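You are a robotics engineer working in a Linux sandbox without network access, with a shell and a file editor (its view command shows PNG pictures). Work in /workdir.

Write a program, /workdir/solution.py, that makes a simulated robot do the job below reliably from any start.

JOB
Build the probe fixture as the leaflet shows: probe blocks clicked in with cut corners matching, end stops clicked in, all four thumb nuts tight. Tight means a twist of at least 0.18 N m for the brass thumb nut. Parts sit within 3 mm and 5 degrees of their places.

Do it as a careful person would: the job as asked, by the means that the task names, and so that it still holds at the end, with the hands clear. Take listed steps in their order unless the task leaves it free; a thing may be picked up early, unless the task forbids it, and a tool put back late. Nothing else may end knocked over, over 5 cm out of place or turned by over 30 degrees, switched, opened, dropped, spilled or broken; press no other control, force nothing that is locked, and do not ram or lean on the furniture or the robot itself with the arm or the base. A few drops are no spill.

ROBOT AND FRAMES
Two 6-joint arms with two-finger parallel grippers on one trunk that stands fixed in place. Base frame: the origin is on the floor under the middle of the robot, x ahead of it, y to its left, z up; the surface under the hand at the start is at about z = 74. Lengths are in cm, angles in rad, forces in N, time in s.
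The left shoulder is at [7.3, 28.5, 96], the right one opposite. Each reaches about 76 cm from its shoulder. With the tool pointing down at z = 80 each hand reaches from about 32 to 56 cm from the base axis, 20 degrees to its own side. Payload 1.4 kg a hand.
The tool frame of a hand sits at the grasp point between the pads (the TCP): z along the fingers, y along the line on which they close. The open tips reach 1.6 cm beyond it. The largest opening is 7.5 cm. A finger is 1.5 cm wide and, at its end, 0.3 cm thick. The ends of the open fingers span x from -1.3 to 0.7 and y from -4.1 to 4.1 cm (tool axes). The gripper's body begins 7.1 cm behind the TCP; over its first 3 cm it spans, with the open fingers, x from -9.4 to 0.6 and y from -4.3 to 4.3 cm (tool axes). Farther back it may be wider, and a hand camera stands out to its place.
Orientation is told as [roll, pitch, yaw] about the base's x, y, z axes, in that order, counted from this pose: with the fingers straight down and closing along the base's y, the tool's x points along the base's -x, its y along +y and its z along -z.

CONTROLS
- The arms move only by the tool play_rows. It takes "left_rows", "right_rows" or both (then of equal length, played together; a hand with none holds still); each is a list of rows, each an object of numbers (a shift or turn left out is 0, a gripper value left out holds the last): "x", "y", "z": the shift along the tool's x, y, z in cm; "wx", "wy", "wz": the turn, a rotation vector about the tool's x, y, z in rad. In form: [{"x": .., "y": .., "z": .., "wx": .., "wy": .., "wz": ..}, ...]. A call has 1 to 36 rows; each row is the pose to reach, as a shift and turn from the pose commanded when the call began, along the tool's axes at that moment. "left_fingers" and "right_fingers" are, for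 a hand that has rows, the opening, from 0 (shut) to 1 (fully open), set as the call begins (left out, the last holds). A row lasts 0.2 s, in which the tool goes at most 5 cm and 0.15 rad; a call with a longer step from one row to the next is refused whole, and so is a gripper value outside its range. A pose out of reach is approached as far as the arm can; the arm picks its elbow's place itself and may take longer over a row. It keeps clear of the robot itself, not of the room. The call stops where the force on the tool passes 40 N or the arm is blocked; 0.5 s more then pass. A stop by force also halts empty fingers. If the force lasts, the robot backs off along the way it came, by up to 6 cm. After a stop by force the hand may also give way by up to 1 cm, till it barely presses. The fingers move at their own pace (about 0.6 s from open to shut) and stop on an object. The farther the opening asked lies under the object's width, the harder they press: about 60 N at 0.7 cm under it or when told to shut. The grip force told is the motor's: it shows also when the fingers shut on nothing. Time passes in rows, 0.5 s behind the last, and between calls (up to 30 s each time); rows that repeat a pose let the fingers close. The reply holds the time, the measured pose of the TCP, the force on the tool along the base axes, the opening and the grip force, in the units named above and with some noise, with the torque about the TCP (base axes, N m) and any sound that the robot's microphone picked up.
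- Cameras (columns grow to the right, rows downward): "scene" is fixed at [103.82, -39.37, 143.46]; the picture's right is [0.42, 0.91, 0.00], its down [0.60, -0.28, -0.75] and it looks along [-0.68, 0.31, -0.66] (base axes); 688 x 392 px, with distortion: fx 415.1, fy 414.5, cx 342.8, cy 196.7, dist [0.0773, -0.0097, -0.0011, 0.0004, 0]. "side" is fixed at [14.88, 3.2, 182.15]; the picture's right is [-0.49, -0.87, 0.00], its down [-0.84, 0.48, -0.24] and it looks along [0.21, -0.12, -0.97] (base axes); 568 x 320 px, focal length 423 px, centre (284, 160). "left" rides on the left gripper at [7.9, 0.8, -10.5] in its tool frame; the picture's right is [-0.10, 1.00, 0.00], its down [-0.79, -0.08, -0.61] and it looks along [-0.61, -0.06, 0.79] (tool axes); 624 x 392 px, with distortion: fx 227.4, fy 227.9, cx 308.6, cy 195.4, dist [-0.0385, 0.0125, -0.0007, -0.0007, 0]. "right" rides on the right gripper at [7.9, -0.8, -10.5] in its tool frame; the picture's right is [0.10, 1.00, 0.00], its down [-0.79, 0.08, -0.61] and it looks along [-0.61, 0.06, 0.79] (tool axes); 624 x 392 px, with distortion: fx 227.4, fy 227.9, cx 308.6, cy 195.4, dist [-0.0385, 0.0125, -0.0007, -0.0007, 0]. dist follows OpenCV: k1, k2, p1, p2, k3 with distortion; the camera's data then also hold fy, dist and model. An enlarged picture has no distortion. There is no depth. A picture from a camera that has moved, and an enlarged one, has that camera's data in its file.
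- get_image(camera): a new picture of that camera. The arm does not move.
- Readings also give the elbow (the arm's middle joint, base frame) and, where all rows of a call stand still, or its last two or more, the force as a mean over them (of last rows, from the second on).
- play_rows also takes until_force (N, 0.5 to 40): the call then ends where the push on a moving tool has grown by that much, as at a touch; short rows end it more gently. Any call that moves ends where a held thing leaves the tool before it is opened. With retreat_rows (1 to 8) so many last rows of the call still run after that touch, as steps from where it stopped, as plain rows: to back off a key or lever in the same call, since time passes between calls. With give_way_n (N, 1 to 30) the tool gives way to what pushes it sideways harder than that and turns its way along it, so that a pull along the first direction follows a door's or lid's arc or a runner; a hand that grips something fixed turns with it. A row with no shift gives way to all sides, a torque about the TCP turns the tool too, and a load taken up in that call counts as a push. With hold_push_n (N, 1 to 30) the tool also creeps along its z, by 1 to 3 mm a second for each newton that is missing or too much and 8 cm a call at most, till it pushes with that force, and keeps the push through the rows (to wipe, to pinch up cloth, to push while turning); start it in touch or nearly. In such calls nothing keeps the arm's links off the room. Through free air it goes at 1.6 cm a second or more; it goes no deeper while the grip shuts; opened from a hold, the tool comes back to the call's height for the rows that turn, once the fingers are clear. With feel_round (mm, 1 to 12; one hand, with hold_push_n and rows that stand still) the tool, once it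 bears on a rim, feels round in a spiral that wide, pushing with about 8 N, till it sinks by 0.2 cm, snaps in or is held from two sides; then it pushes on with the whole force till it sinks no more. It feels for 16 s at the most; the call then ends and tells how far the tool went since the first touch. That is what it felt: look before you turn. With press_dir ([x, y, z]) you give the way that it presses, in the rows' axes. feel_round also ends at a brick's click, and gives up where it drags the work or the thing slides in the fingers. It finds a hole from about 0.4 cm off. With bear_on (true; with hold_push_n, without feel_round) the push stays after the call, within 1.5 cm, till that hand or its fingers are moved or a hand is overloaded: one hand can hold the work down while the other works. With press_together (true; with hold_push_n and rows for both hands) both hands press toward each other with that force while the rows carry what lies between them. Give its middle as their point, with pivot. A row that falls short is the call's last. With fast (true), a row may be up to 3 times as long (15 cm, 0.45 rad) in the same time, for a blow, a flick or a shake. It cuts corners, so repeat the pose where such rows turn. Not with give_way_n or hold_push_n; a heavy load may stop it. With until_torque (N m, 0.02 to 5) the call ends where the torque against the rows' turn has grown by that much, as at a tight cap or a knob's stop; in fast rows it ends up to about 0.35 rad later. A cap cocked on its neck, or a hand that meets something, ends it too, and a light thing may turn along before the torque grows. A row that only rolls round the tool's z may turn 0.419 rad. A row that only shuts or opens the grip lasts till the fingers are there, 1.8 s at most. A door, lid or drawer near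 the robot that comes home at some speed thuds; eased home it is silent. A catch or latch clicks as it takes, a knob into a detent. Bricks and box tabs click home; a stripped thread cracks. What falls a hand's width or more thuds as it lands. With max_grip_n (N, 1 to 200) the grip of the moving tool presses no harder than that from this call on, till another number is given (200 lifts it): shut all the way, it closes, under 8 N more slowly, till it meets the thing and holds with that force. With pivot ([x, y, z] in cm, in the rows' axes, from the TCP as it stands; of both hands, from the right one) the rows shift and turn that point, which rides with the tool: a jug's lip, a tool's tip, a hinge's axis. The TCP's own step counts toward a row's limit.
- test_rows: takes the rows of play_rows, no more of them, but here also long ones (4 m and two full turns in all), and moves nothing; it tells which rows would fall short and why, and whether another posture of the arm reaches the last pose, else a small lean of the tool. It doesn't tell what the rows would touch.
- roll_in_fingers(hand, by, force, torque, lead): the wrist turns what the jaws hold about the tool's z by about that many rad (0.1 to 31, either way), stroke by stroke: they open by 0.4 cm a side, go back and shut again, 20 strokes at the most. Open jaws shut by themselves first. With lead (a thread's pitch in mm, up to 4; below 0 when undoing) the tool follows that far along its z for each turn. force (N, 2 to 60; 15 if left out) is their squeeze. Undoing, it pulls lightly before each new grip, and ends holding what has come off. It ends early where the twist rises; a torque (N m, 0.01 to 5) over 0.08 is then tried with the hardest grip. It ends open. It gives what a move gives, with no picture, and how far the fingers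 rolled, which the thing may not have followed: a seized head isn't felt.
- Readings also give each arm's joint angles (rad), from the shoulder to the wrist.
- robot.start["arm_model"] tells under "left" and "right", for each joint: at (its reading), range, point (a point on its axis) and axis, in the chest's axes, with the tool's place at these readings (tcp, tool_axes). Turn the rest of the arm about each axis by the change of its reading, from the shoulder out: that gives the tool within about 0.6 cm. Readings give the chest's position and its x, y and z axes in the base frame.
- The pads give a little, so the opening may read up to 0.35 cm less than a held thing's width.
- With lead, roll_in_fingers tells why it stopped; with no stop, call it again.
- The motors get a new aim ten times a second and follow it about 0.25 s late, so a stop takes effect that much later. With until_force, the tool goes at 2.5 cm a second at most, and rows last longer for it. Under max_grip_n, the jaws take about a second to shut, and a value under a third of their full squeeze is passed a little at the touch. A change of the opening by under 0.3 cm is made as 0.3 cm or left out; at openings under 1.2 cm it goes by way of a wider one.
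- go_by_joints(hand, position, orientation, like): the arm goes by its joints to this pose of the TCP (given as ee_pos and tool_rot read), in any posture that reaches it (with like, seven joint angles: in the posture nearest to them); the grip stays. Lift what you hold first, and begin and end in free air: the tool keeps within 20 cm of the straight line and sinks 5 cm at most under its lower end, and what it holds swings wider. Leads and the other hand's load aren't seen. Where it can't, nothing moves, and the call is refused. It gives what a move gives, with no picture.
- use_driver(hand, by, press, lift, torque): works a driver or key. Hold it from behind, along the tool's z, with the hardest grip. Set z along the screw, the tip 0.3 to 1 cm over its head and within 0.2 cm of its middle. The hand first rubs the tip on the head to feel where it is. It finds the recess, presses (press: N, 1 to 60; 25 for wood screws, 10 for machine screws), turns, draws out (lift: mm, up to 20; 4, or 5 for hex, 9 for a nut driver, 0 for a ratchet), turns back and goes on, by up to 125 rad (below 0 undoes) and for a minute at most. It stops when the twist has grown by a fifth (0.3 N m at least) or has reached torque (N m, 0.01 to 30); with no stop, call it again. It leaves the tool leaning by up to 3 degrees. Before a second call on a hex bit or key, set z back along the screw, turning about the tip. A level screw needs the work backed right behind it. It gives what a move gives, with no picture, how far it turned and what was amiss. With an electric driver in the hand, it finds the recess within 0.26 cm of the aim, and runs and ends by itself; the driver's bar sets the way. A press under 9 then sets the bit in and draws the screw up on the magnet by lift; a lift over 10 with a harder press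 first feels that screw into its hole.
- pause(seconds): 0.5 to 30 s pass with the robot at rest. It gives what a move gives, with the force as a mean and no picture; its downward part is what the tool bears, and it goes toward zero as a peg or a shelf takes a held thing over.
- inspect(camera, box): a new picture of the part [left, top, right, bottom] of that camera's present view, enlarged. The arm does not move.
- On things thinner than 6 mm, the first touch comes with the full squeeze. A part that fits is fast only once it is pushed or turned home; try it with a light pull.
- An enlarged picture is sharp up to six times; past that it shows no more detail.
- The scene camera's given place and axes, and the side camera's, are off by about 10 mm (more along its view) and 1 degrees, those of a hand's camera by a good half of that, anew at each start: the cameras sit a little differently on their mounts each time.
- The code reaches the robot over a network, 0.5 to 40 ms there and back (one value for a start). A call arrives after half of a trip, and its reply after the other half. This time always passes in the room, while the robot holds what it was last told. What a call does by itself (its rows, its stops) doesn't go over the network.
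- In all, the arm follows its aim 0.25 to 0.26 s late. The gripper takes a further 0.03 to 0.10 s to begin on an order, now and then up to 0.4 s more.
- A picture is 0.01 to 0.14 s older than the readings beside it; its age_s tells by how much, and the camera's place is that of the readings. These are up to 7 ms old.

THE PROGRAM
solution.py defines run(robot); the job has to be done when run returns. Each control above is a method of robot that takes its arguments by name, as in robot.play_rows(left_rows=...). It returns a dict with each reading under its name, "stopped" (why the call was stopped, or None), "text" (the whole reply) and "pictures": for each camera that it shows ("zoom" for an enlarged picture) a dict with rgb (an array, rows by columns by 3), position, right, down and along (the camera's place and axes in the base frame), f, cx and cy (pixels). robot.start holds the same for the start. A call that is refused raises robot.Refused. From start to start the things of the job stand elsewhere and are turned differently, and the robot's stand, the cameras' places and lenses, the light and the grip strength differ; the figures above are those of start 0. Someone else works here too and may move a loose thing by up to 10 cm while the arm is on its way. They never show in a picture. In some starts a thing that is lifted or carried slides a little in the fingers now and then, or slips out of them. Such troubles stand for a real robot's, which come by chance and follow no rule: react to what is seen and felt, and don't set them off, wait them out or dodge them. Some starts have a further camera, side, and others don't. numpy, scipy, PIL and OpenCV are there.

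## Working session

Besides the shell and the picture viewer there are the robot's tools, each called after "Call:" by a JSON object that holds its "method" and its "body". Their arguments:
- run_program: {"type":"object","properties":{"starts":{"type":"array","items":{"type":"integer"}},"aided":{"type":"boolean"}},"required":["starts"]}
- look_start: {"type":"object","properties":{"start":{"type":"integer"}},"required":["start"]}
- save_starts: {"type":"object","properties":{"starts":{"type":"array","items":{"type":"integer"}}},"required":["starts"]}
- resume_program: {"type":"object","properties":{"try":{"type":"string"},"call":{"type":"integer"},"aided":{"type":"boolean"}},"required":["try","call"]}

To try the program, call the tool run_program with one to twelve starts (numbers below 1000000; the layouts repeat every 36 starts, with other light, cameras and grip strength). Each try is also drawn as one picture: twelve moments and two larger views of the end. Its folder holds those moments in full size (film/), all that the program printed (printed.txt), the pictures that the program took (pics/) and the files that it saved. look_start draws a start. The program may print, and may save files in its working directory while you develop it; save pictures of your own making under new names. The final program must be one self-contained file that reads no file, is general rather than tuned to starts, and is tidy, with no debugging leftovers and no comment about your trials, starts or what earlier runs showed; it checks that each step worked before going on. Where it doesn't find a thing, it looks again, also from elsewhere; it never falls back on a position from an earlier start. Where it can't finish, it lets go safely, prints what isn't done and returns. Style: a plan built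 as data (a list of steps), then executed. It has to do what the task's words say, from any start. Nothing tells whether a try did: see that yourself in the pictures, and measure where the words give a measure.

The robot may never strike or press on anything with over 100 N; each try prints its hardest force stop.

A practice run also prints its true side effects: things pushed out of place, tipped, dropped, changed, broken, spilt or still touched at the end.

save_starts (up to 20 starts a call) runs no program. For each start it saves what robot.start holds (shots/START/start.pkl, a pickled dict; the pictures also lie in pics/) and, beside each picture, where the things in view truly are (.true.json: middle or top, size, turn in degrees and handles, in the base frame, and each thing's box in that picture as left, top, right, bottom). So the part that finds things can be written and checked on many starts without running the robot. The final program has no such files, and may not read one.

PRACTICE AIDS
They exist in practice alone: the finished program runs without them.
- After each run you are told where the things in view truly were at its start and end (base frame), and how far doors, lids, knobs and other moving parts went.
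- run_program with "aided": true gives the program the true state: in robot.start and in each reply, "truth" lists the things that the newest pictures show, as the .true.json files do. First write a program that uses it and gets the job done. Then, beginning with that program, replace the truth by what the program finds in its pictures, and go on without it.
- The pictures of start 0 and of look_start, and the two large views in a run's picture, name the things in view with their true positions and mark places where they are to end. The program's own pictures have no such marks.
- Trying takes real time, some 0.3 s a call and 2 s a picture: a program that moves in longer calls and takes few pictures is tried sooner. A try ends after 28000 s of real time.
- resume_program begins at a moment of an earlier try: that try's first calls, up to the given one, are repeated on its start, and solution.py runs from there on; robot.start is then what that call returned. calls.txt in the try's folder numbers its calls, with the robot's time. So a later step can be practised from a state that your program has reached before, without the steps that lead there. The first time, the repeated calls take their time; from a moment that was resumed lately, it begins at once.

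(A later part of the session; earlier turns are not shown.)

View /workdir/tmp/m_scene_0.png

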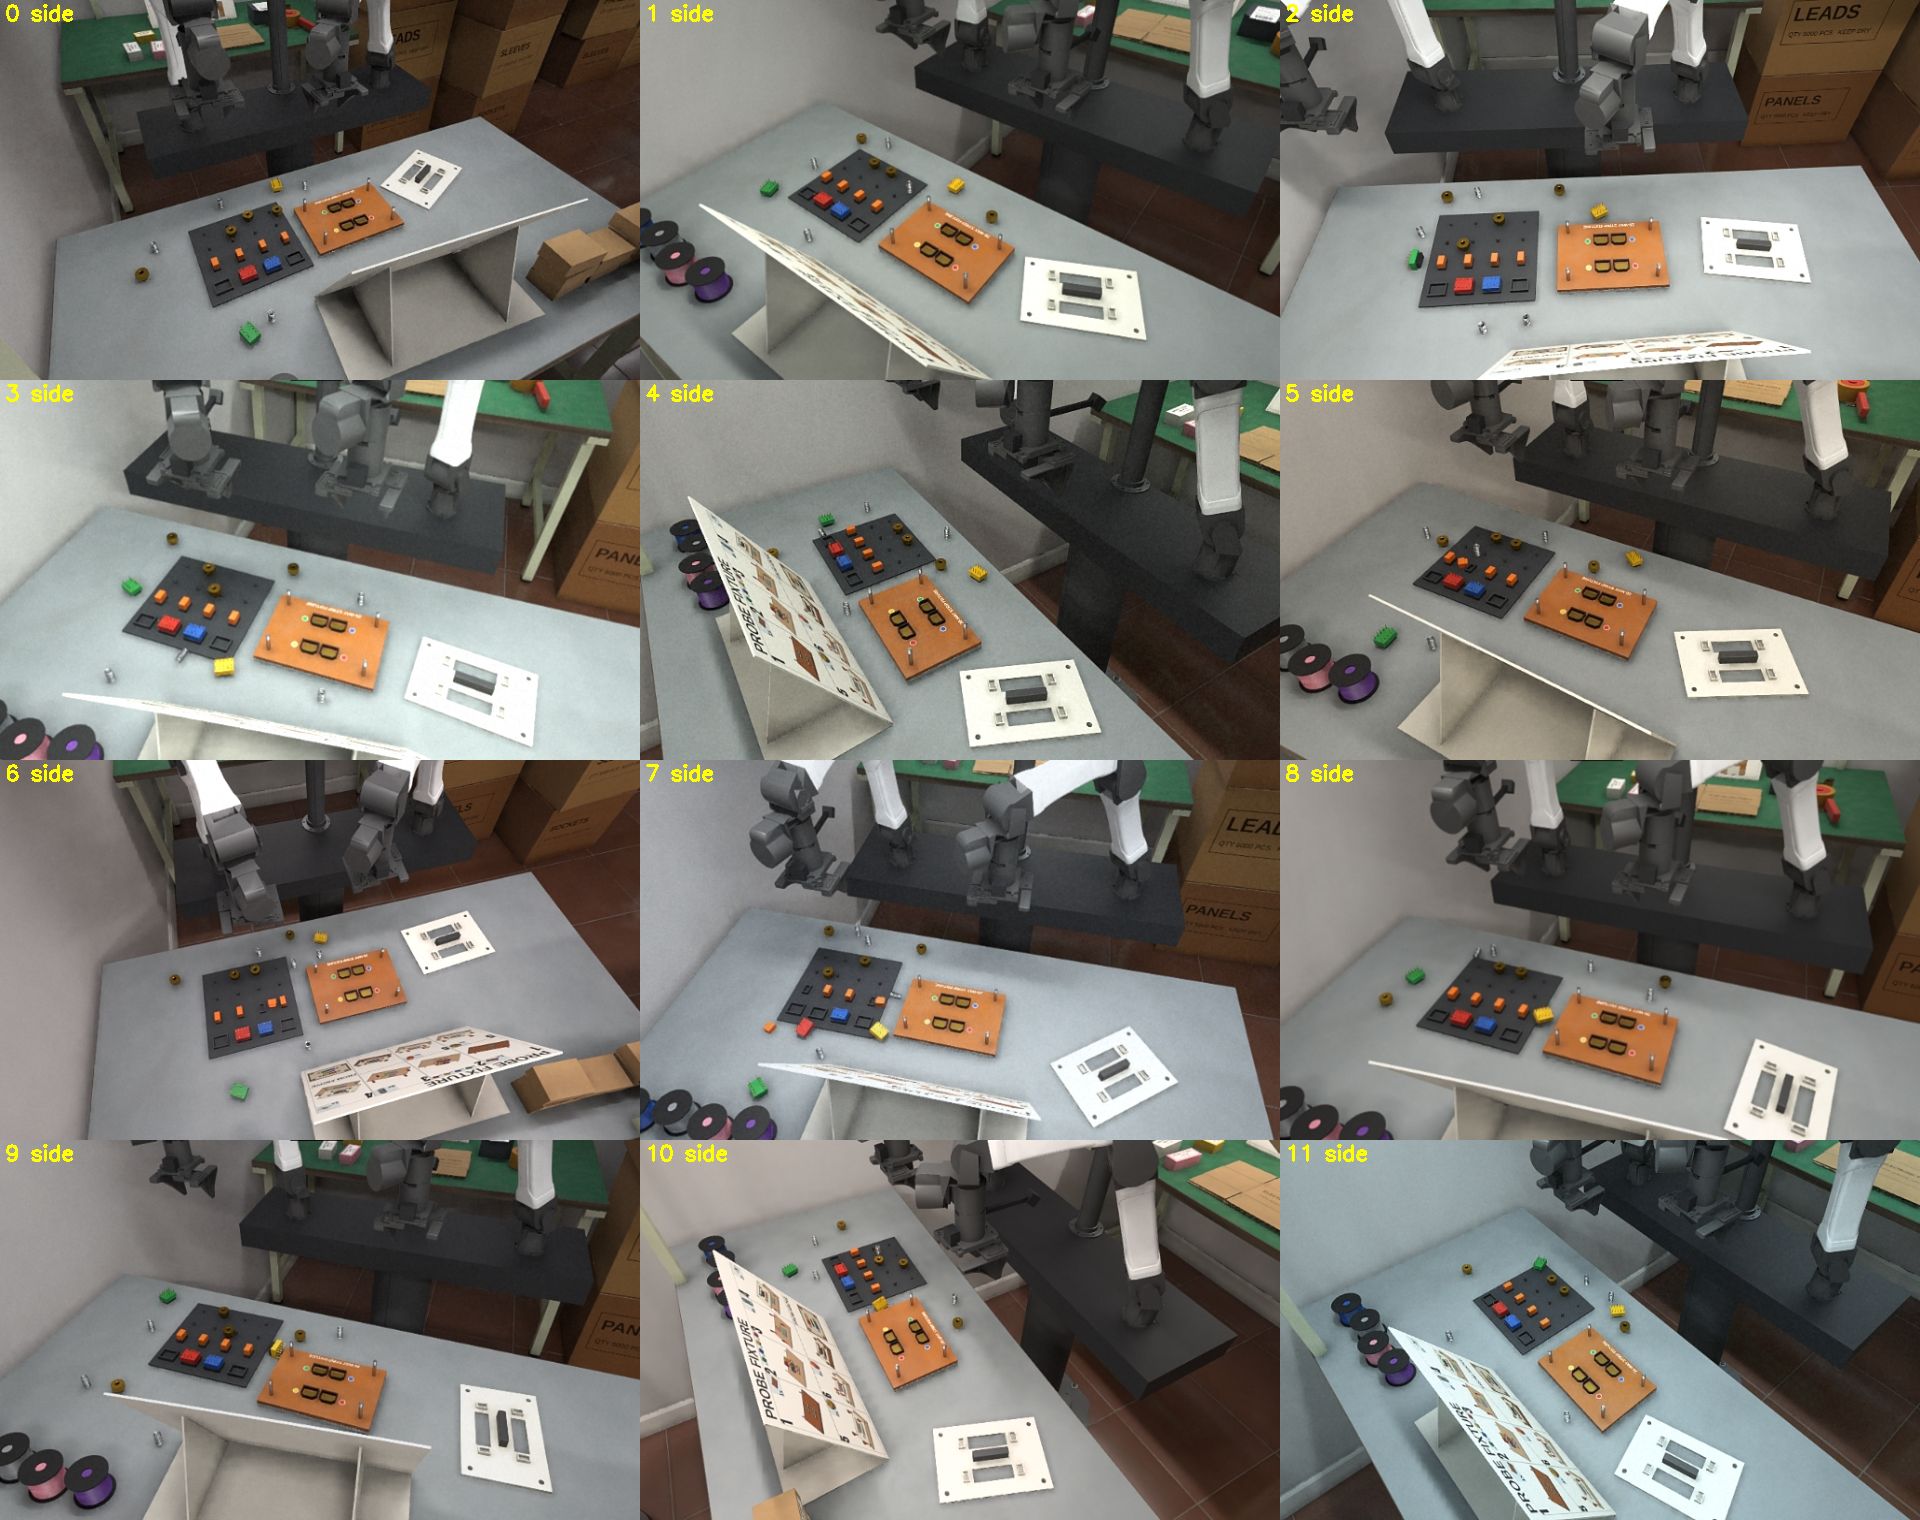

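View /workdir/tmp/m_right_0.png

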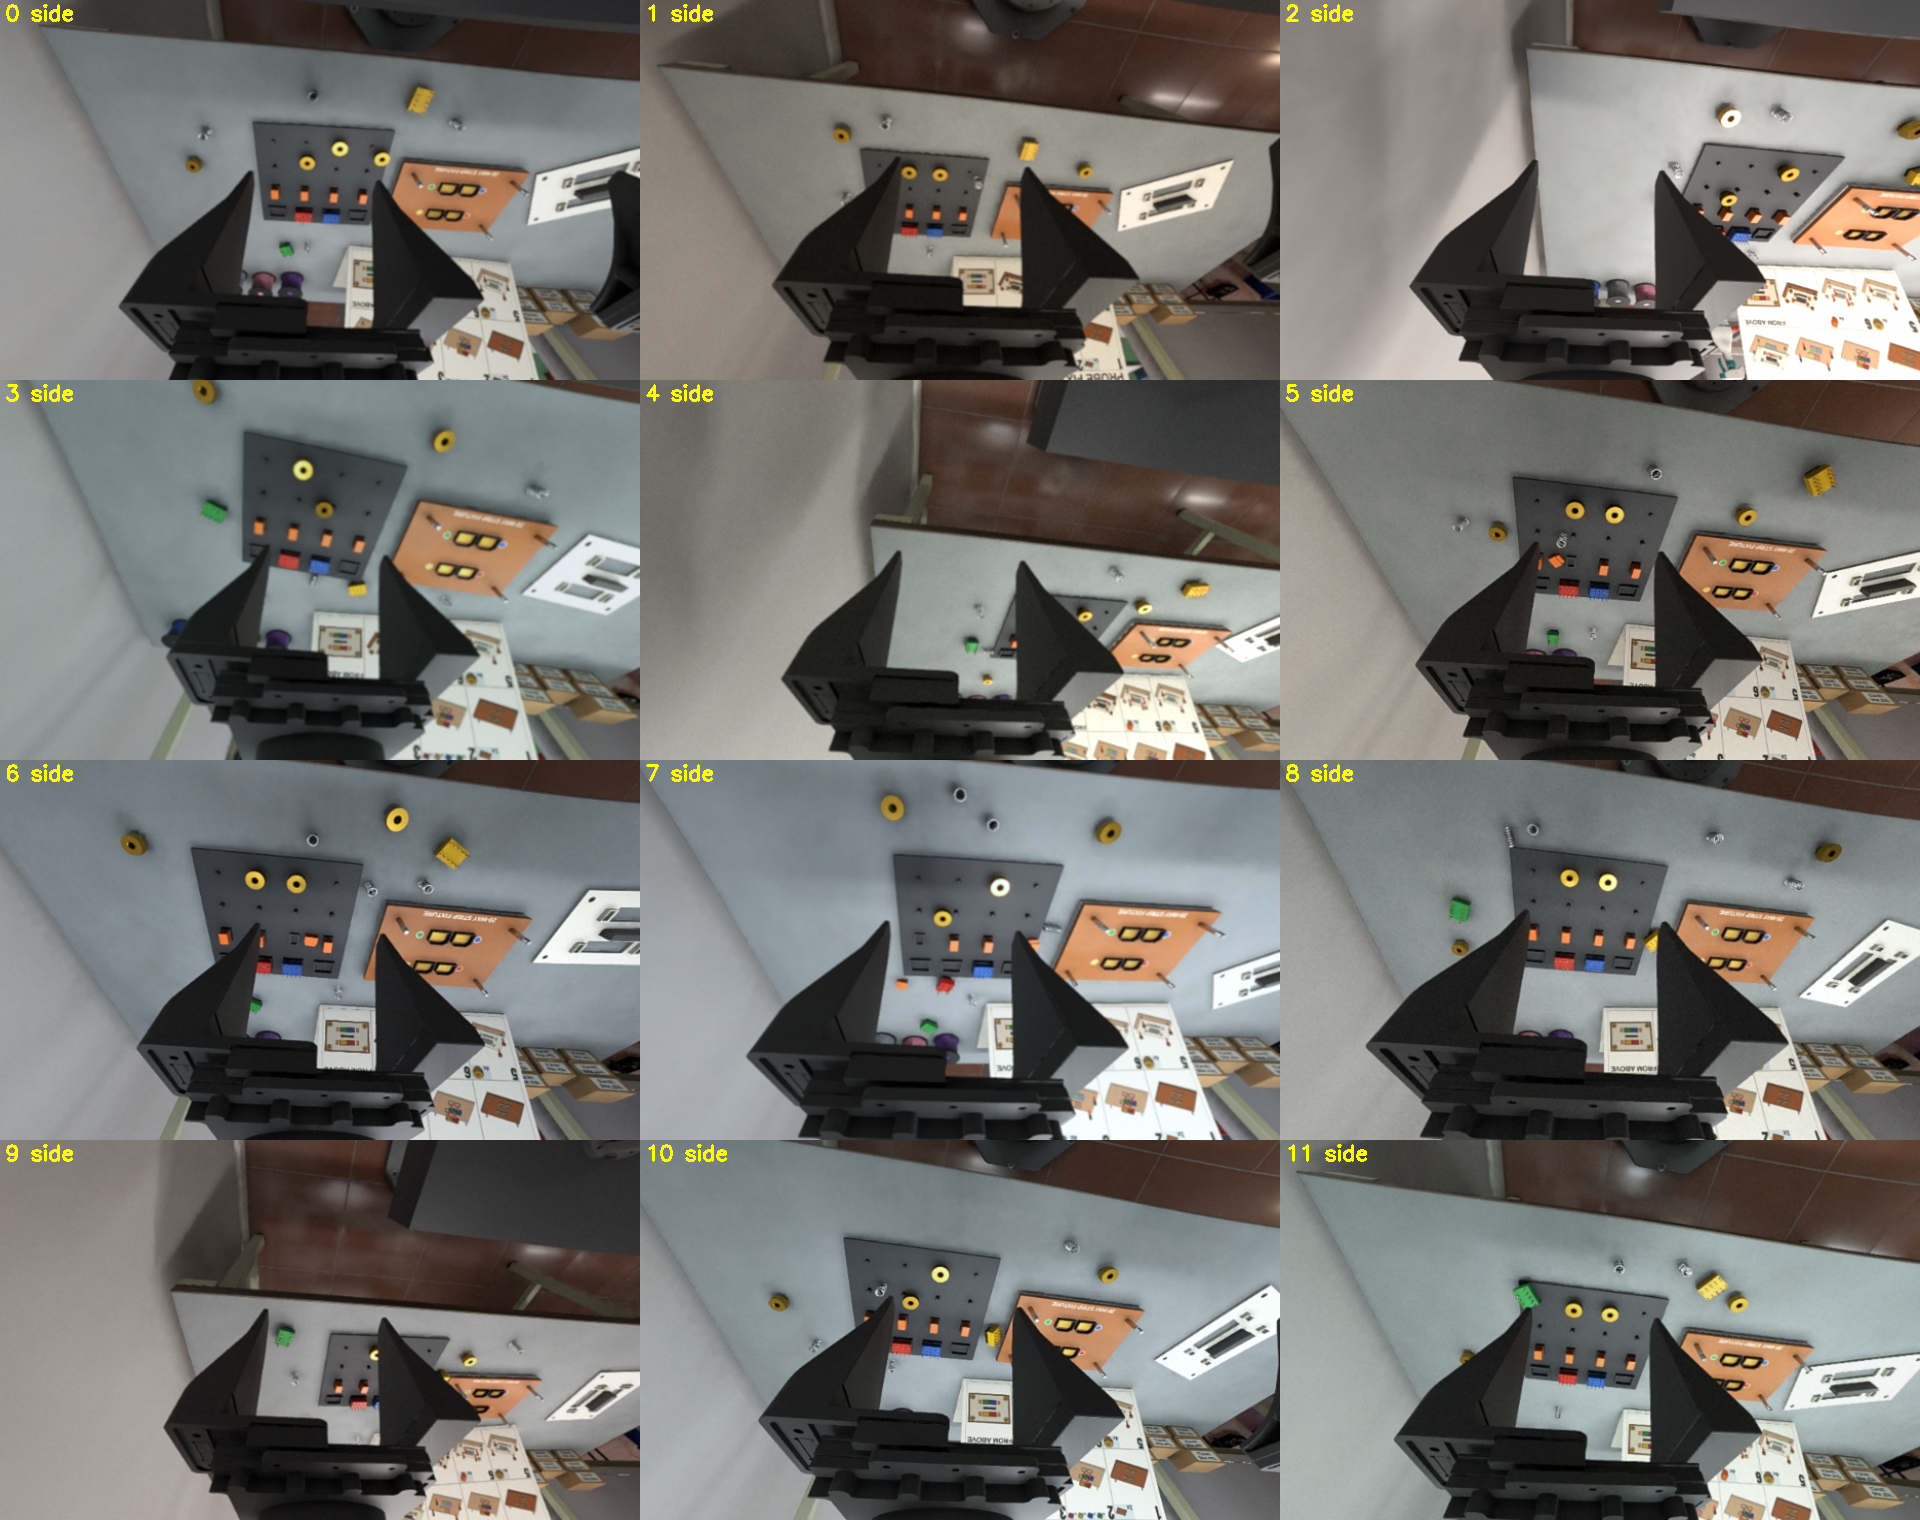

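```bash
cd /workdir; cat > tmp/t.py <<'E'
import json,glob,pickle
for s in range(36):
    seen={}
    for f in glob.glob(f'shots/{s}/pics/*.true.json'):
        for t in json.load(open(f))['things']:
            seen[(t['name'],tuple(t['centre']))]=t
    d=pickle.load(open(f'shots/{s}/start.pkl','rb'))
    o=[]
    for k in sorted(seen):
        t=seen[k]
        n={'brass thumb nut':'N','orange end stop':'E','steel spring':'S','white floating plate':'P'}.get(t['name'],t['name'][0])
        o.append(f"{n}({t['centre'][0]:.0f},{t['centre'][1]:.0f},{t['foot_top_z'][0]-74:.1f}{','+str(int(t['yaw'])) if n in 'Prgby' else ''}{' T'+str(t['tilt']) if t['tilt'] else ''})")
    print(s,'side' in d['pictures'],' '.join(o))
E
python3 tmp/t.py
cat > solution.py <<'E'
import numpy as np, cv2
def run(robot):
    r=robot.inspect(camera='side',box=[60,0,280,140])
    print(r['text'])
    print({k:v for k,v in r['pictures']['zoom'].items() if k!='rgb'}, r['pictures']['zoom']['rgb'].shape)
    robot.inspect(camera='side',box=[70,20,170,90])
    robot.inspect(camera='side',box=[160,0,270,70])
    robot.inspect(camera='side',box=[80,70,190,140])
    robot.inspect(camera='side',box=[170,40,280,110])
    robot.inspect(camera='scene',box=[310,180,440,270])
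    robot.inspect(camera='left',box=[400,90,550,210])
    r=robot.inspect(camera='right',box=[240,110,390,240])
    print({k:v for k,v in r['pictures']['zoom'].items() if k!='rgb'}, r['pictures']['zoom']['rgb'].shape)
    print(r['text'])
    print(dir(robot))
E
```

```text
0 True b(51,-24,0.8,-88) N(35,-25,0.7) N(36,-18,0.7) N(38,-30,0.7) N(41,-50,0.0) g(64,-33,0.0,-159) E(45,-19,0.8) E(45,-25,0.8) E(46,-30,0.8) r(51,-30,0.8,-88) S(27,-30,0.0) S(30,-7,0.0) S(35,-47,0.0) S(62,-29,0.0) P(40,25,0.0,-63) y(26,-14,0.0,-8)
1 True b(61,-27,0.8,-90) N(39,-43,0.0) N(42,1,0.0) N(45,-32,0.7) N(45,-27,0.7) g(65,-46,0.0,-161) E(55,-32,0.8) E(55,-27,0.8) E(55,-21,0.8) r(61,-32,0.8,-90) S(36,-36,0.0) S(46,-20,0.7) S(53,-45,0.0) S(70,-27,0.0) P(48,25,0.0,117) y(39,-12,0.0,1)
2 True b(51,-17,0.8,-90) N(26,-3,0.0) N(27,-30,0.0) N(35,-17,0.7) N(41,-24,0.7) g(44,-34,0.0,-2 T90) E(45,-22,0.8) E(45,-17,0.8) E(45,-11,0.8) r(51,-22,0.8,-90) S(26,-23,0.0) S(37,-34,0.0) S(59,-9,0.0) S(60,-18,0.0) P(44,39,0.0,81) y(33,6,0.0,-61)
3 True b(47,-11,0.8,-92) N(23,-29,0.0) N(24,1,0.0) N(30,-16,0.7) N(36,-12,0.6 T6) g(40,-29,0.0,-113) E(41,-16,0.8) E(41,-11,0.8) E(41,-5,0.8) r(47,-17,0.8,-92) S(28,18,0.0) S(51,-12,-0.2 T90) S(52,16,0.0) S(59,-21,0.0) P(41,42,0.0,84) y(52,-3,0.0,-66)
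4 True b(61,-22,0.8,-90) N(42,-10,0.0) N(45,-27,0.7) N(45,-22,0.7) N(74,-35,0.0) g(59,-42,0.0,0) E(55,-27,0.8) E(55,-22,0.8) E(55,-16,0.8) r(61,-27,0.8,-90) S(35,-20,0.0) S(47,-42,0.0) S(61,-37,-0.3 T90) S(66,-8,0.0) P(47,28,0.0,156) y(36,-3,0.0,103)
5 True b(51,-32,0.8,-90) N(33,-12,0.0) N(35,-37,0.7) N(35,-32,0.7) N(41,-49,0.0) g(68,-40,0.0,-179) E(45,-40,0.7 T90) E(45,-32,0.8) E(45,-26,0.8) r(51,-37,0.8,-90) S(28,-28,0.0) S(40,-54,0.0) S(40,-39,0.7) S(66,-31,0.0) P(44,23,0.0,-62) y(27,-5,0.0,-130)
6 True b(51,-27,0.8,-90) N(26,-16,0.0) N(32,-48,0.0) N(35,-32,0.7) N(35,-27,0.7) g(63,-35,0.0,-122) E(45,-24,0.7 T90) E(45,-32,0.8) E(45,-21,0.8) r(51,-32,0.8,-90) S(29,-25,0.0) S(34,-9,0.0) S(35,-16,0.0) S(58,-18,0.0) P(38,27,0.0,94) y(29,-7,0.0,65)
7 True b(51,-32,0.8,-90) N(26,-45,0.0) N(27,-19,0.0) N(35,-32,0.7) N(40,-39,0.7) g(70,-41,0.0,-127) E(45,-24,0.7 T90) E(45,-37,0.8) E(45,-32,0.8) r(56,-38,-0.2,-20 T17) S(24,-38,0.0) S(27,-34,0.0) S(42,-22,-0.2 T90) S(60,-32,0.0) P(51,29,0.0,-51) y(53,-22,-0.1,-113 T16)
8 True b(51,-27,0.8,-90) N(27,4,0.0) N(35,-32,0.7) N(35,-27,0.7) N(50,-51,0.0) g(42,-49,0.0,-18) E(45,-32,0.8) E(45,-27,0.8) E(45,-21,0.8) r(51,-32,0.8,-90) S(27,-13,0.0) S(29,-37,0.0) S(30,-41,-0.2 T90) S(32,2,0.0) P(48,30,0.0,-10) y(45,-17,-0.1,137 T17)
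9 True b(56,-31,0.8,-89) N(40,-37,0.7) N(42,-17,0.0) N(46,-33,0.7) N(68,-47,0.0) g(38,-54,0.0,165) E(50,-26,0.8) E(51,-32,0.8) E(51,-37,0.8) r(56,-37,0.8,-89) S(38,-8,0.0) S(49,-52,0.0) S(69,-54,0.0) S(76,-32,0.0) P(55,28,0.0,6) y(48,-20,0.0,176 T90)
10 True b(56,-22,0.8,-90) N(36,4,0.0) N(40,-22,0.7) N(45,-26,0.6 T6) N(49,-48,0.0) g(68,-35,0.0,-160) E(50,-27,0.8) E(50,-22,0.8) E(50,-16,0.8) r(56,-27,0.8,-90) S(33,-4,0.0) S(44,-31,0.7) S(59,-44,0.0) S(63,-29,0.0) P(47,37,0.0,159) y(51,-10,-0.3,17 T53)
11 True b(61,-17,0.8,-90) N(41,2,0.0) N(45,-22,0.7) N(45,-17,0.7) N(60,-41,0.0) g(44,-29,0.7,-152) E(55,-22,0.8) E(55,-17,0.8) E(55,-11,0.8) r(61,-22,0.8,-90) S(36,-8,0.0) S(37,-17,0.0) S(66,12,0.0) S(75,-24,0.0) P(56,35,0.0,110) y(38,-3,0.0,-34)
12 True b(61,-27,0.8,-90) N(45,-32,0.7) N(45,-27,0.7) N(55,-45,0.0) N(56,-17,0.0) g(71,-41,0.0,-175) E(55,-32,0.8) E(55,-27,0.8) E(55,-21,0.8) r(61,-32,0.8,-90) S(37,-25,0.0) S(38,-32,0.0) S(69,-34,0.0) S(71,-30,0.0) P(47,27,0.0,-154) y(41,-5,0.0,-137)
13 True b(64,-27,0.6,69 T3) N(36,-34,0.0) N(36,-23,0.0) N(47,-26,0.7) N(50,-32,0.7) g(44,-43,0.0,-52) E(55,-32,0.8) E(55,-27,0.8) E(55,-21,0.8) r(61,-32,0.8,-90) S(44,-20,0.7) S(73,-36,0.0) S(75,-30,0.0) S(75,-42,0.0) P(50,34,0.0,-77) y(65,-19,-0.2,146 T22)
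14 True b(51,-22,0.8,-90) N(27,-33,0.0) N(32,2,0.0) N(35,-27,0.7) N(35,-22,0.7) g(38,-41,0.0,124) E(45,-27,0.8) E(45,-22,0.8) E(45,-16,0.8) r(51,-27,0.8,-90) S(26,-5,0.0) S(34,-15,0.7) S(56,1,0.0) S(58,-22,0.0) P(52,38,0.0,179) y(43,-11,-0.2,25 T28)
15 True b(56,-12,0.8,-90) N(30,-14,0.0) N(36,26,0.0) N(40,-17,0.7) N(40,-12,0.7) g(38,-30,0.0,126) E(50,-17,0.8) E(50,-12,0.8) E(50,-6,0.8) r(56,-17,0.8,-90) S(30,-1,0.0) S(32,-6,0.0) S(37,12,0.0) S(65,-26,0.0) P(42,44,0.0,-79) y(37,7,0.0,-90)
16 True b(56,-12,0.8,-90) N(40,-12,0.7) N(42,-18,0.7) N(46,-36,0.0) N(57,-1,-0.5 T90) g(44,-26,0.7,-93) E(50,-17,0.8) E(50,-12,0.8) E(51,-1,0.0 T90) r(56,-17,0.8,-90) S(32,-14,0.0) S(35,0,0.0) S(47,-3,0.7) S(70,-17,0.0) P(51,45,0.0,36) y(32,12,0.0,56)
17 True b(56,-17,0.8,-90) N(40,-22,0.7) N(40,-17,0.7) N(40,-11,0.7) N(73,-29,0.0) g(42,-34,0.0,159) E(50,-22,0.8) E(50,-17,0.8) E(50,-11,0.8) r(56,-22,0.8,-90) S(32,11,0.0) S(32,-4,0.0) S(34,-16,0.0) S(65,-20,0.0) P(46,37,0.0,-47) y(49,-6,-0.1,-106 T17)
18 True b(49,-12,0.8,-91) N(26,-29,0.0) N(30,16,0.0) N(33,-17,0.7) N(33,-11,0.7) g(39,-33,0.0,166) E(43,-17,0.8) E(43,-11,0.8) E(43,-6,0.8) r(49,-17,0.8,-91) S(30,3,0.0) S(34,22,0.0) S(35,-34,0.0) S(50,-30,0.0) P(32,40,0.0,-85) y(32,8,0.0,20)
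19 True b(56,-22,0.8,-90) N(33,-34,0.0) N(33,7,0.0) N(40,-22,0.7) N(45,-24,0.7) g(42,-47,0.0,129) E(50,-27,0.8) E(50,-22,0.8) E(50,-16,0.8) r(56,-27,0.8,-90) S(35,-11,0.0) S(38,6,0.0) S(51,-11,-0.3 T90) S(60,-43,0.0) P(54,38,0.0,95) y(34,-1,0.0,77)
20 True b(56,-27,0.8,-90) N(30,-36,0.0) N(40,-32,0.7) N(45,-27,0.7) N(55,-16,0.0) g(59,-49,0.0,5) E(50,-32,0.8) E(50,-27,0.8) E(50,-21,0.8) r(56,-32,0.8,-90) S(30,-14,0.0) S(31,-7,0.0) S(36,1,0.0) S(60,-15,0.0) P(44,29,0.0,-113) y(41,-16,0.0,162)
21 True b(46,-27,0.8,-90) N(27,-15,0.0 T180) N(30,-32,0.7) N(32,-26,0.7) N(41,-50,0.0) g(33,-47,0.0,-35) E(40,-32,0.8) E(40,-27,0.8) E(40,-21,0.8) r(46,-32,0.8,-90) S(26,-9,0.0) S(28,-47,0.0) S(56,-30,0.0) S(62,-31,0.0) P(38,28,0.0,6) y(23,-0,0.0,-102)
22 True b(56,-22,0.8,-90) N(36,-2,0.0) N(40,-22,0.7) N(43,-27,0.7 T1) N(46,-37,-0.7 T60) g(56,-33,0.8,-90) E(50,-27,0.8) E(50,-22,0.8) E(50,-16,0.8) r(56,-27,0.8,-90) S(31,-17,0.0) S(35,11,0.0) S(48,-45,0.0) S(63,-30,0.0) P(43,33,0.0,99) y(55,-10,0.0,6 T90)
23 True b(49,-16,0.8,-91) N(21,-32,0.0) N(22,13,0.0) N(30,-23,0.7) N(35,-15,0.7) g(32,-29,0.7,-167) E(43,-22,0.8) E(43,-16,0.8) E(44,-8,0.7 T90) r(49,-22,0.8,-91) S(26,-15,0.0) S(27,9,0.0) S(35,-40,0.0) S(42,-37,0.0) P(35,35,0.0,-157) y(22,7,0.0,111)
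24 True b(56,-17,0.8,-90) N(38,-36,0.0) N(40,-22,0.7) N(40,-17,0.7) N(53,-7,0.0) g(56,-28,0.8,-90) E(50,-22,0.8) E(50,-17,0.8) E(50,-11,0.8) r(56,-22,0.8,-90) S(30,-10,0.0) S(46,-35,0.0) S(53,-40,0.0) S(61,-25,-0.3 T90) P(42,37,0.0,38) y(37,-4,0.0,33)
25 True b(61,-17,0.8,-90) N(36,-31,0.0) N(39,-3,0.0) N(45,-22,0.7) N(45,-17,0.7) g(72,-34,0.0,-66) E(55,-22,0.8) E(55,-17,0.8) E(55,-11,0.8) r(61,-22,0.8,-90) S(40,-11,0.0) S(58,-36,0.0) S(66,-18,-0.2 T90) S(67,-14,0.0) P(55,42,0.0,-71) y(42,19,0.0,164)
26 True b(52,-17,0.8,-87) N(32,16,0.0) N(35,-18,0.7) N(36,-24,0.7) N(41,-34,-0.4 T90) g(50,-35,0.0,-16 T90) E(45,-12,0.8) E(46,-18,0.8) E(46,-23,0.8) r(52,-23,0.8,-87) S(26,-22,0.0) S(26,-4,0.0) S(60,-22,0.0) S(64,-22,0.0) P(43,44,0.0,-35) y(29,6,0.0,49)
27 True b(51,-27,0.8,-90) N(35,-27,0.7) N(38,-38,0.6 T6) N(40,-31,0.6 T3) N(57,-10,0.0) g(52,-50,0.0,-93) E(45,-32,0.8) E(45,-27,0.8) E(45,-21,0.8) r(51,-32,0.8,-90) S(27,-16,0.0) S(31,-4,0.0) S(46,-46,0.0) S(46,-16,0.0) P(39,26,0.0,84) y(32,-12,0.0,96)
28 True b(46,-11,0.8,-86) N(21,1,0.0) N(30,-26,0.7) N(30,-12,0.7) N(30,-18,0.7) g(37,-35,0.0,171) E(40,-6,0.8) E(40,-11,0.8) E(41,-17,0.8) r(46,-16,0.8,-86) S(19,-6,0.0) S(36,-6,0.7) S(39,-31,0.0) S(65,-17,0.0) P(42,46,0.0,-177) y(26,14,0.0,145)
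29 True b(55,-26,0.8,-90) N(36,-40,0.7) N(39,-26,0.7) N(39,-32,0.7) N(63,-7,0.0) g(67,-42,0.0,22) E(49,-26,0.8) E(49,-21,0.8) E(49,-32,0.8) r(55,-32,0.8,-90) S(35,-11,0.0) S(42,-18,0.7) S(45,-44,0.0) S(52,-45,0.0) P(42,34,0.0,-11) y(37,-4,0.0,177)
30 True b(48,-22,0.8,-94) N(23,-13,0.0) N(32,-26,0.7) N(32,-20,0.7) N(38,-42,0.0) g(56,-38,0.0,-87) E(42,-27,0.8) E(42,-21,0.8) E(43,-16,0.8) r(48,-27,0.8,-94) S(27,10,0.0) S(32,-34,0.7) S(39,-16,0.7) S(58,-30,0.0) P(42,35,0.0,8) y(22,6,0.0,167)
31 True b(46,-17,0.8,-90) N(24,-32,0.0) N(26,15,0.0) N(30,-22,0.7) N(30,-17,0.7) g(31,-37,0.0,-20) E(40,-22,0.8) E(40,-17,0.8) E(40,-11,0.8) r(46,-22,0.8,-90) S(20,-16,0.0) S(21,1,0.0) S(53,-36,0.0) S(63,-28,0.0) P(40,39,0.0,-167) y(35,-8,0.7,-4)
32 True b(63,-11,0.8,-87) N(41,6,0.0) N(47,-12,0.7) N(47,-17,0.7) N(49,-26,0.7) g(51,-33,0.0,168) E(57,-6,0.8) E(57,-11,0.8) E(57,-17,0.8) r(63,-16,0.8,-87) S(47,6,0.0) S(49,18,0.0) S(50,-12,0.7) S(66,-23,0.7) P(54,41,0.0,-117) y(44,12,0.0,-151)
33 True b(46,-20,0.8,-90) N(24,15,0.0) N(30,-26,0.7) N(30,-20,0.7) N(37,-32,0.7) g(20,-28,0.0,-16) E(40,-26,0.8) E(40,-20,0.8) E(41,-15,0.8) r(46,-26,0.8,-90) S(21,9,0.0) S(28,-14,0.7) S(34,-32,0.7) S(37,-40,0.0) P(38,40,0.0,-136) y(23,0,0.0,-139)
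34 True b(55,-26,0.8,-92) N(31,-25,0.0) N(38,-32,0.7) N(39,-26,0.7) N(56,-49,0.0) g(63,-40,0.0,77) E(49,-32,0.8) E(49,-26,0.8) E(49,-21,0.8) r(55,-32,0.8,-92) S(32,-4,0.0) S(45,-22,0.7) S(62,-3,0.0) S(62,-34,0.0) P(50,27,0.0,-17) y(55,-21,0.8,-92)
35 True b(51,-23,0.8,-90) N(27,-1,0.0) N(35,-29,0.7) N(35,-23,0.7) N(47,-44,0.0) g(27,-30,0.0,-116) E(46,-29,0.8) E(46,-23,0.8) E(46,-18,0.8) r(51,-29,0.8,-90) S(24,-18,0.0) S(30,-24,0.0) S(34,-12,0.0) S(68,-21,0.0) P(40,36,0.0,10) y(33,12,0.0,-87)
```

Call:
{"method": "run_program", "body": {"starts": [0], "aided": true}}

```text
start 0: the program ran to its end; ended at 0 s after 8 calls; force stops 0; side effects: none; picture: runs/004_start0/film.png
truly, at the start (base frame, cm): white floating plate middle [39.6, 25.0, 75.3], turned -63.0 degrees; steel spring middle [62.4, -28.6, 75.3], turned -47.0 degrees; steel spring middle [34.8, -46.9, 75.3], turned -90.0 degrees; steel spring middle [27.0, -29.8, 75.3], turned -58.0 degrees; steel spring middle [29.6, -7.1, 75.3], turned 8.0 degrees; red probe block middle [51.4, -29.9, 76.3], turned -88.0 degrees; yellow probe block middle [26.4, -14.2, 75.5], turned -8.0 degrees; blue probe block middle [51.2, -24.4, 76.3], turned -88.0 degrees; green probe block middle [63.9, -33.4, 75.5], turned -159.0 degrees; brass thumb nut middle [36.3, -17.7, 75.7], turned -98.0 degrees; orange end stop middle [45.3, -19.1, 75.8], turned -88.0 degrees; brass thumb nut middle [35.0, -24.8, 75.7], turned -88.0 degrees; orange end stop middle [45.4, -24.6, 75.8], turned -88.0 degrees; brass thumb nut middle [38.3, -29.9, 75.7], turned -40.0 degrees; orange end stop middle [45.6, -30.1, 75.8], turned -88.0 degrees; brass thumb nut middle [41.3, -50.2, 75.0], turned -41.0 degrees
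truly, at the end (base frame, cm): white floating plate middle [39.6, 25.0, 75.3], turned -63.0 degrees; steel spring middle [62.4, -28.6, 75.3], turned -47.0 degrees; steel spring middle [34.8, -46.9, 75.3], turned -90.0 degrees; steel spring middle [27.0, -29.8, 75.3], turned -58.0 degrees; steel spring middle [29.6, -7.1, 75.3], turned 8.0 degrees; red probe block middle [51.4, -29.9, 76.3], turned -88.0 degrees; yellow probe block middle [26.4, -14.2, 75.5], turned -8.0 degrees; blue probe block middle [51.2, -24.4, 76.3], turned -88.0 degrees; green probe block middle [63.9, -33.4, 75.5], turned -159.0 degrees; brass thumb nut middle [36.3, -17.7, 75.7], turned -98.0 degrees; orange end stop middle [45.3, -19.1, 75.8], turned -88.0 degrees; brass thumb nut middle [35.0, -24.8, 75.7], turned -88.0 degrees; orange end stop middle [45.4, -24.6, 75.8], turned -88.0 degrees; brass thumb nut middle [38.3, -29.9, 75.7], turned -40.0 degrees; orange end stop middle [45.6, -30.1, 75.8], turned -88.0 degrees; brass thumb nut middle [41.3, -50.2, 75.0], turned -41.0 degrees
2.29 times; it has an f, cx and cy of its own
{'position': array([ 14.88,   3.2 , 182.15]), 'right': array([-0.4944, -0.8693,  0.    ]), 'down': array([-0.8431,  0.4795, -0.2436]), 'along': array([ 0.2118, -0.1204, -0.9699]), 'f': 967.0, 'cx': 544.6, 'cy': 365.7, 'age_s': 0.051} (320, 568, 3)
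{'position': array([ 19.25, -29.38, 110.94]), 'right': array([-0.0976,  0.9952,  0.0059]), 'down': array([0.7863, 0.0735, 0.6134]), 'along': array([ 0.61  ,  0.0645, -0.7898]), 'f': 675.4, 'cx': 292.4, 'cy': 255.1, 'age_s': 0.029} (388, 624, 3)
2.97 times; it has an f, cx and cy of its own
['Refused', '__class__', '__delattr__', '__dict__', '__dir__', '__doc__', '__eq__', '__firstlineno__', '__format__', '__ge__', '__getattr__', '__getattribute__', '__getstate__', '__gt__', '__hash__', '__init__', '__init_subclass__', '__le__', '__lt__', '__module__', '__ne__', '__new__', '__reduce__', '__reduce_ex__', '__repr__', '__setattr__', '__sizeof__', '__static_attributes__', '__str__', '__subclasshook__', '__weakref__', '_answer', '_n', 'start']
```

```bash
cd /workdir; ls runs/004_start0 runs/004_start0/pics; cat runs/004_start0/calls.txt; cat > mont.py <<'E'
import sys,cv2,numpy as np
# usage: mont.py out ncols scale files...
out=sys.argv[1];n=int(sys.argv[2]);sc=float(sys.argv[3]);fs=sys.argv[4:]
ims=[cv2.imread(f) for f in fs]
H=max(i.shape[0] for i in ims);W=max(i.shape[1] for i in ims)
t=[]
for f,i in zip(fs,ims):
    c=np.zeros((H,W,3),np.uint8);c[:i.shape[0],:i.shape[1]]=i
    c=cv2.resize(c,None,fx=sc,fy=sc,interpolation=cv2.INTER_AREA if sc<1 else cv2.INTER_CUBIC)
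    cv2.putText(c,f.split('/')[-1][:-4],(3,14),0,0.45,(0,255,255),1)
    t.append(c)
while len(t)%n:t.append(np.zeros_like(t[0]))
cv2.imwrite(out,np.vstack([np.hstack(t[i:i+n]) for i in range(0,len(t),n)]))
E
python3 mont.py tmp/a.png 2 1.2 runs/004_start0/pics/*zoom.png
```

```text
runs/004_start0:
calls.txt
film
film.png
pics
printed.txt
solution.py

runs/004_start0/pics:
000_left.json
000_left.png
000_right.json
000_right.png
000_scene.json
000_scene.png
000_side.json
000_side.png
001_zoom.json
001_zoom.png
002_zoom.json
002_zoom.png
003_zoom.json
003_zoom.png
004_zoom.json
004_zoom.png
005_zoom.json
005_zoom.png
006_zoom.json
006_zoom.png
007_zoom.json
007_zoom.png
008_zoom.json
008_zoom.png
1 0.1 s inspect
2 0.1 s inspect
3 0.1 s inspect
4 0.1 s inspect
5 0.2 s inspect
6 0.2 s inspect
7 0.2 s inspect
8 0.2 s inspect
```

View /workdir/tmp/a.png

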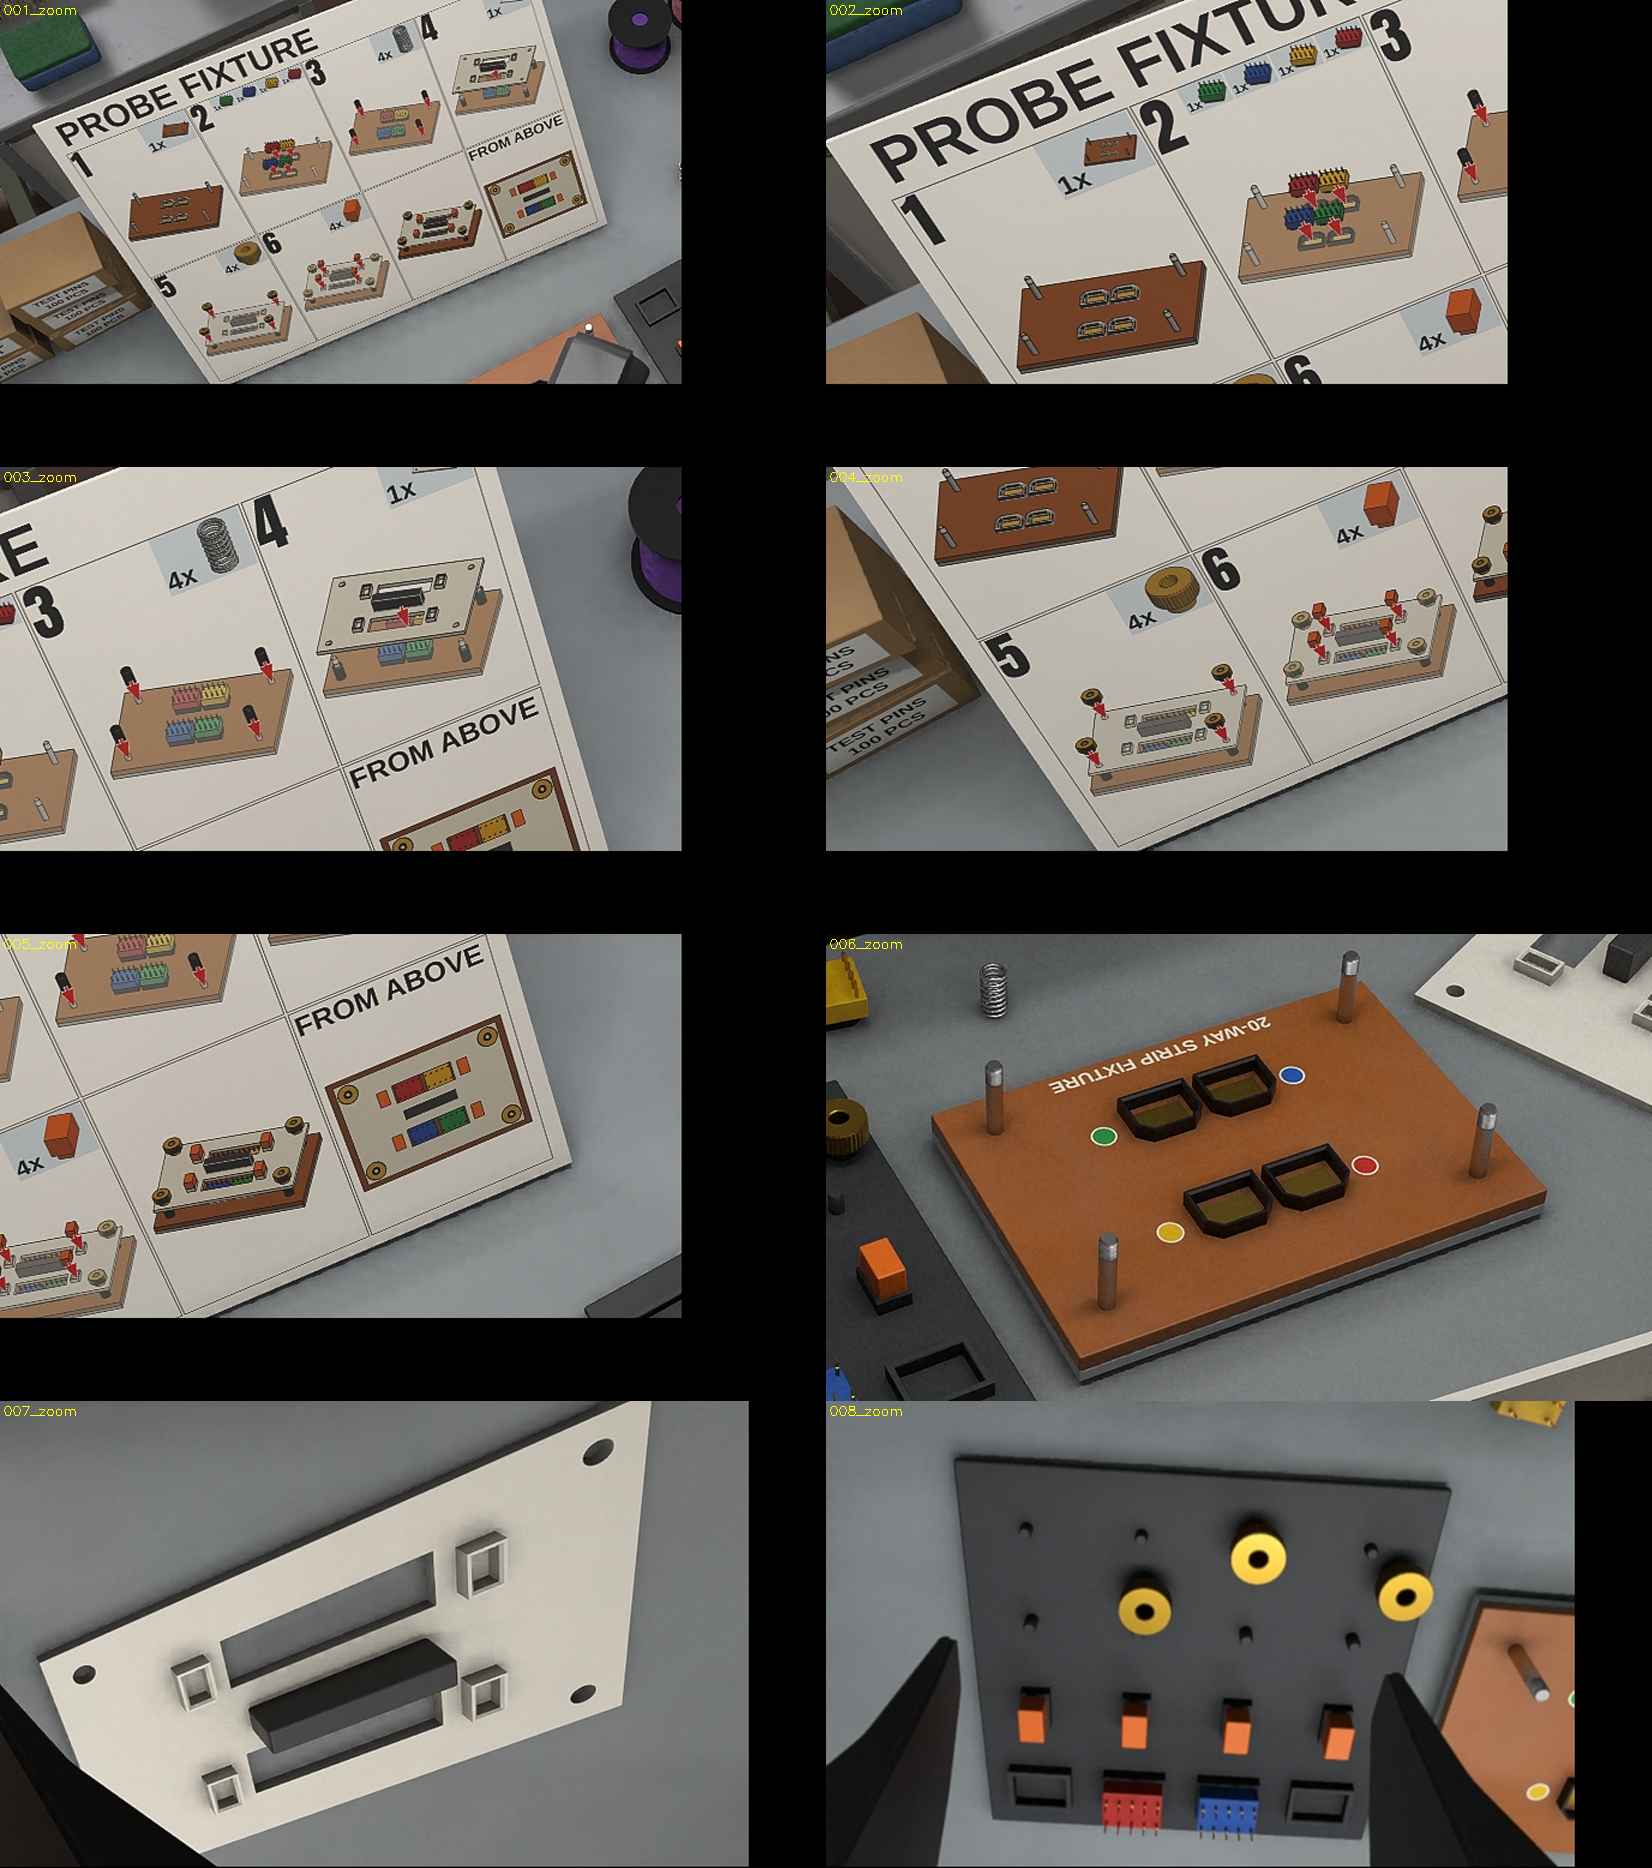

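```bash
cd /workdir; cat > solution.py <<'E'
import numpy as np, cv2, os, time, sys
def run(robot):
    print(os.getcwd(), os.listdir('.'))
    t=time.time()
    def show(n,r):
        nonlocal t
        print('##',n,round(time.time()-t,2),[k for k in r if not k.startswith(('left','right'))],list(r.get('pictures',{})))
        print('\n'.join(l for l in r['text'].split('\n') if not l.startswith('left') and not l.startswith('chest')))
        t=time.time()
    show('test',robot.test_rows(right_rows=[{'x':-40,'z':20}]))
    show('rows',robot.play_rows(right_rows=[{'x':-2*i,'z':2*i} for i in range(1,6)]))
    show('pause',robot.pause(seconds=1))
    for i in range(4):
        r=robot.play_rows(right_rows=[{'x':-0.2}]); print(r['right_ee_pos'],r['right_tool_rot'],r['right_force'],r['t'])
    for i in range(4):
        r=robot.play_rows(right_rows=[{'y':-0.2}]); print(r['right_ee_pos'],r['right_tool_rot'],r['right_force'],r['t'])
    for i in range(4):
        r=robot.play_rows(right_rows=[{'z':-0.2}]); print(r['right_ee_pos'],r['right_tool_rot'],r['right_force'],r['t'])
    show('img',robot.get_image(camera='right'))
    show('joints',robot.go_by_joints(hand='right',position=[45,-25,85],orientation=[0,0,0]))
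    show('fing',robot.play_rows(right_rows=[{}],right_fingers=0.0))
    show('img',robot.get_image(camera='right'))
    show('ins',robot.inspect(camera='right',box=[230,130,390,230]))
    show('fing',robot.play_rows(right_rows=[{}],right_fingers=0.4))
    show('ins',robot.inspect(camera='right',box=[230,130,390,230]))
    show('ins',robot.inspect(camera='scene',box=[160,130,360,300]))
E
```

```text
(no output)
```

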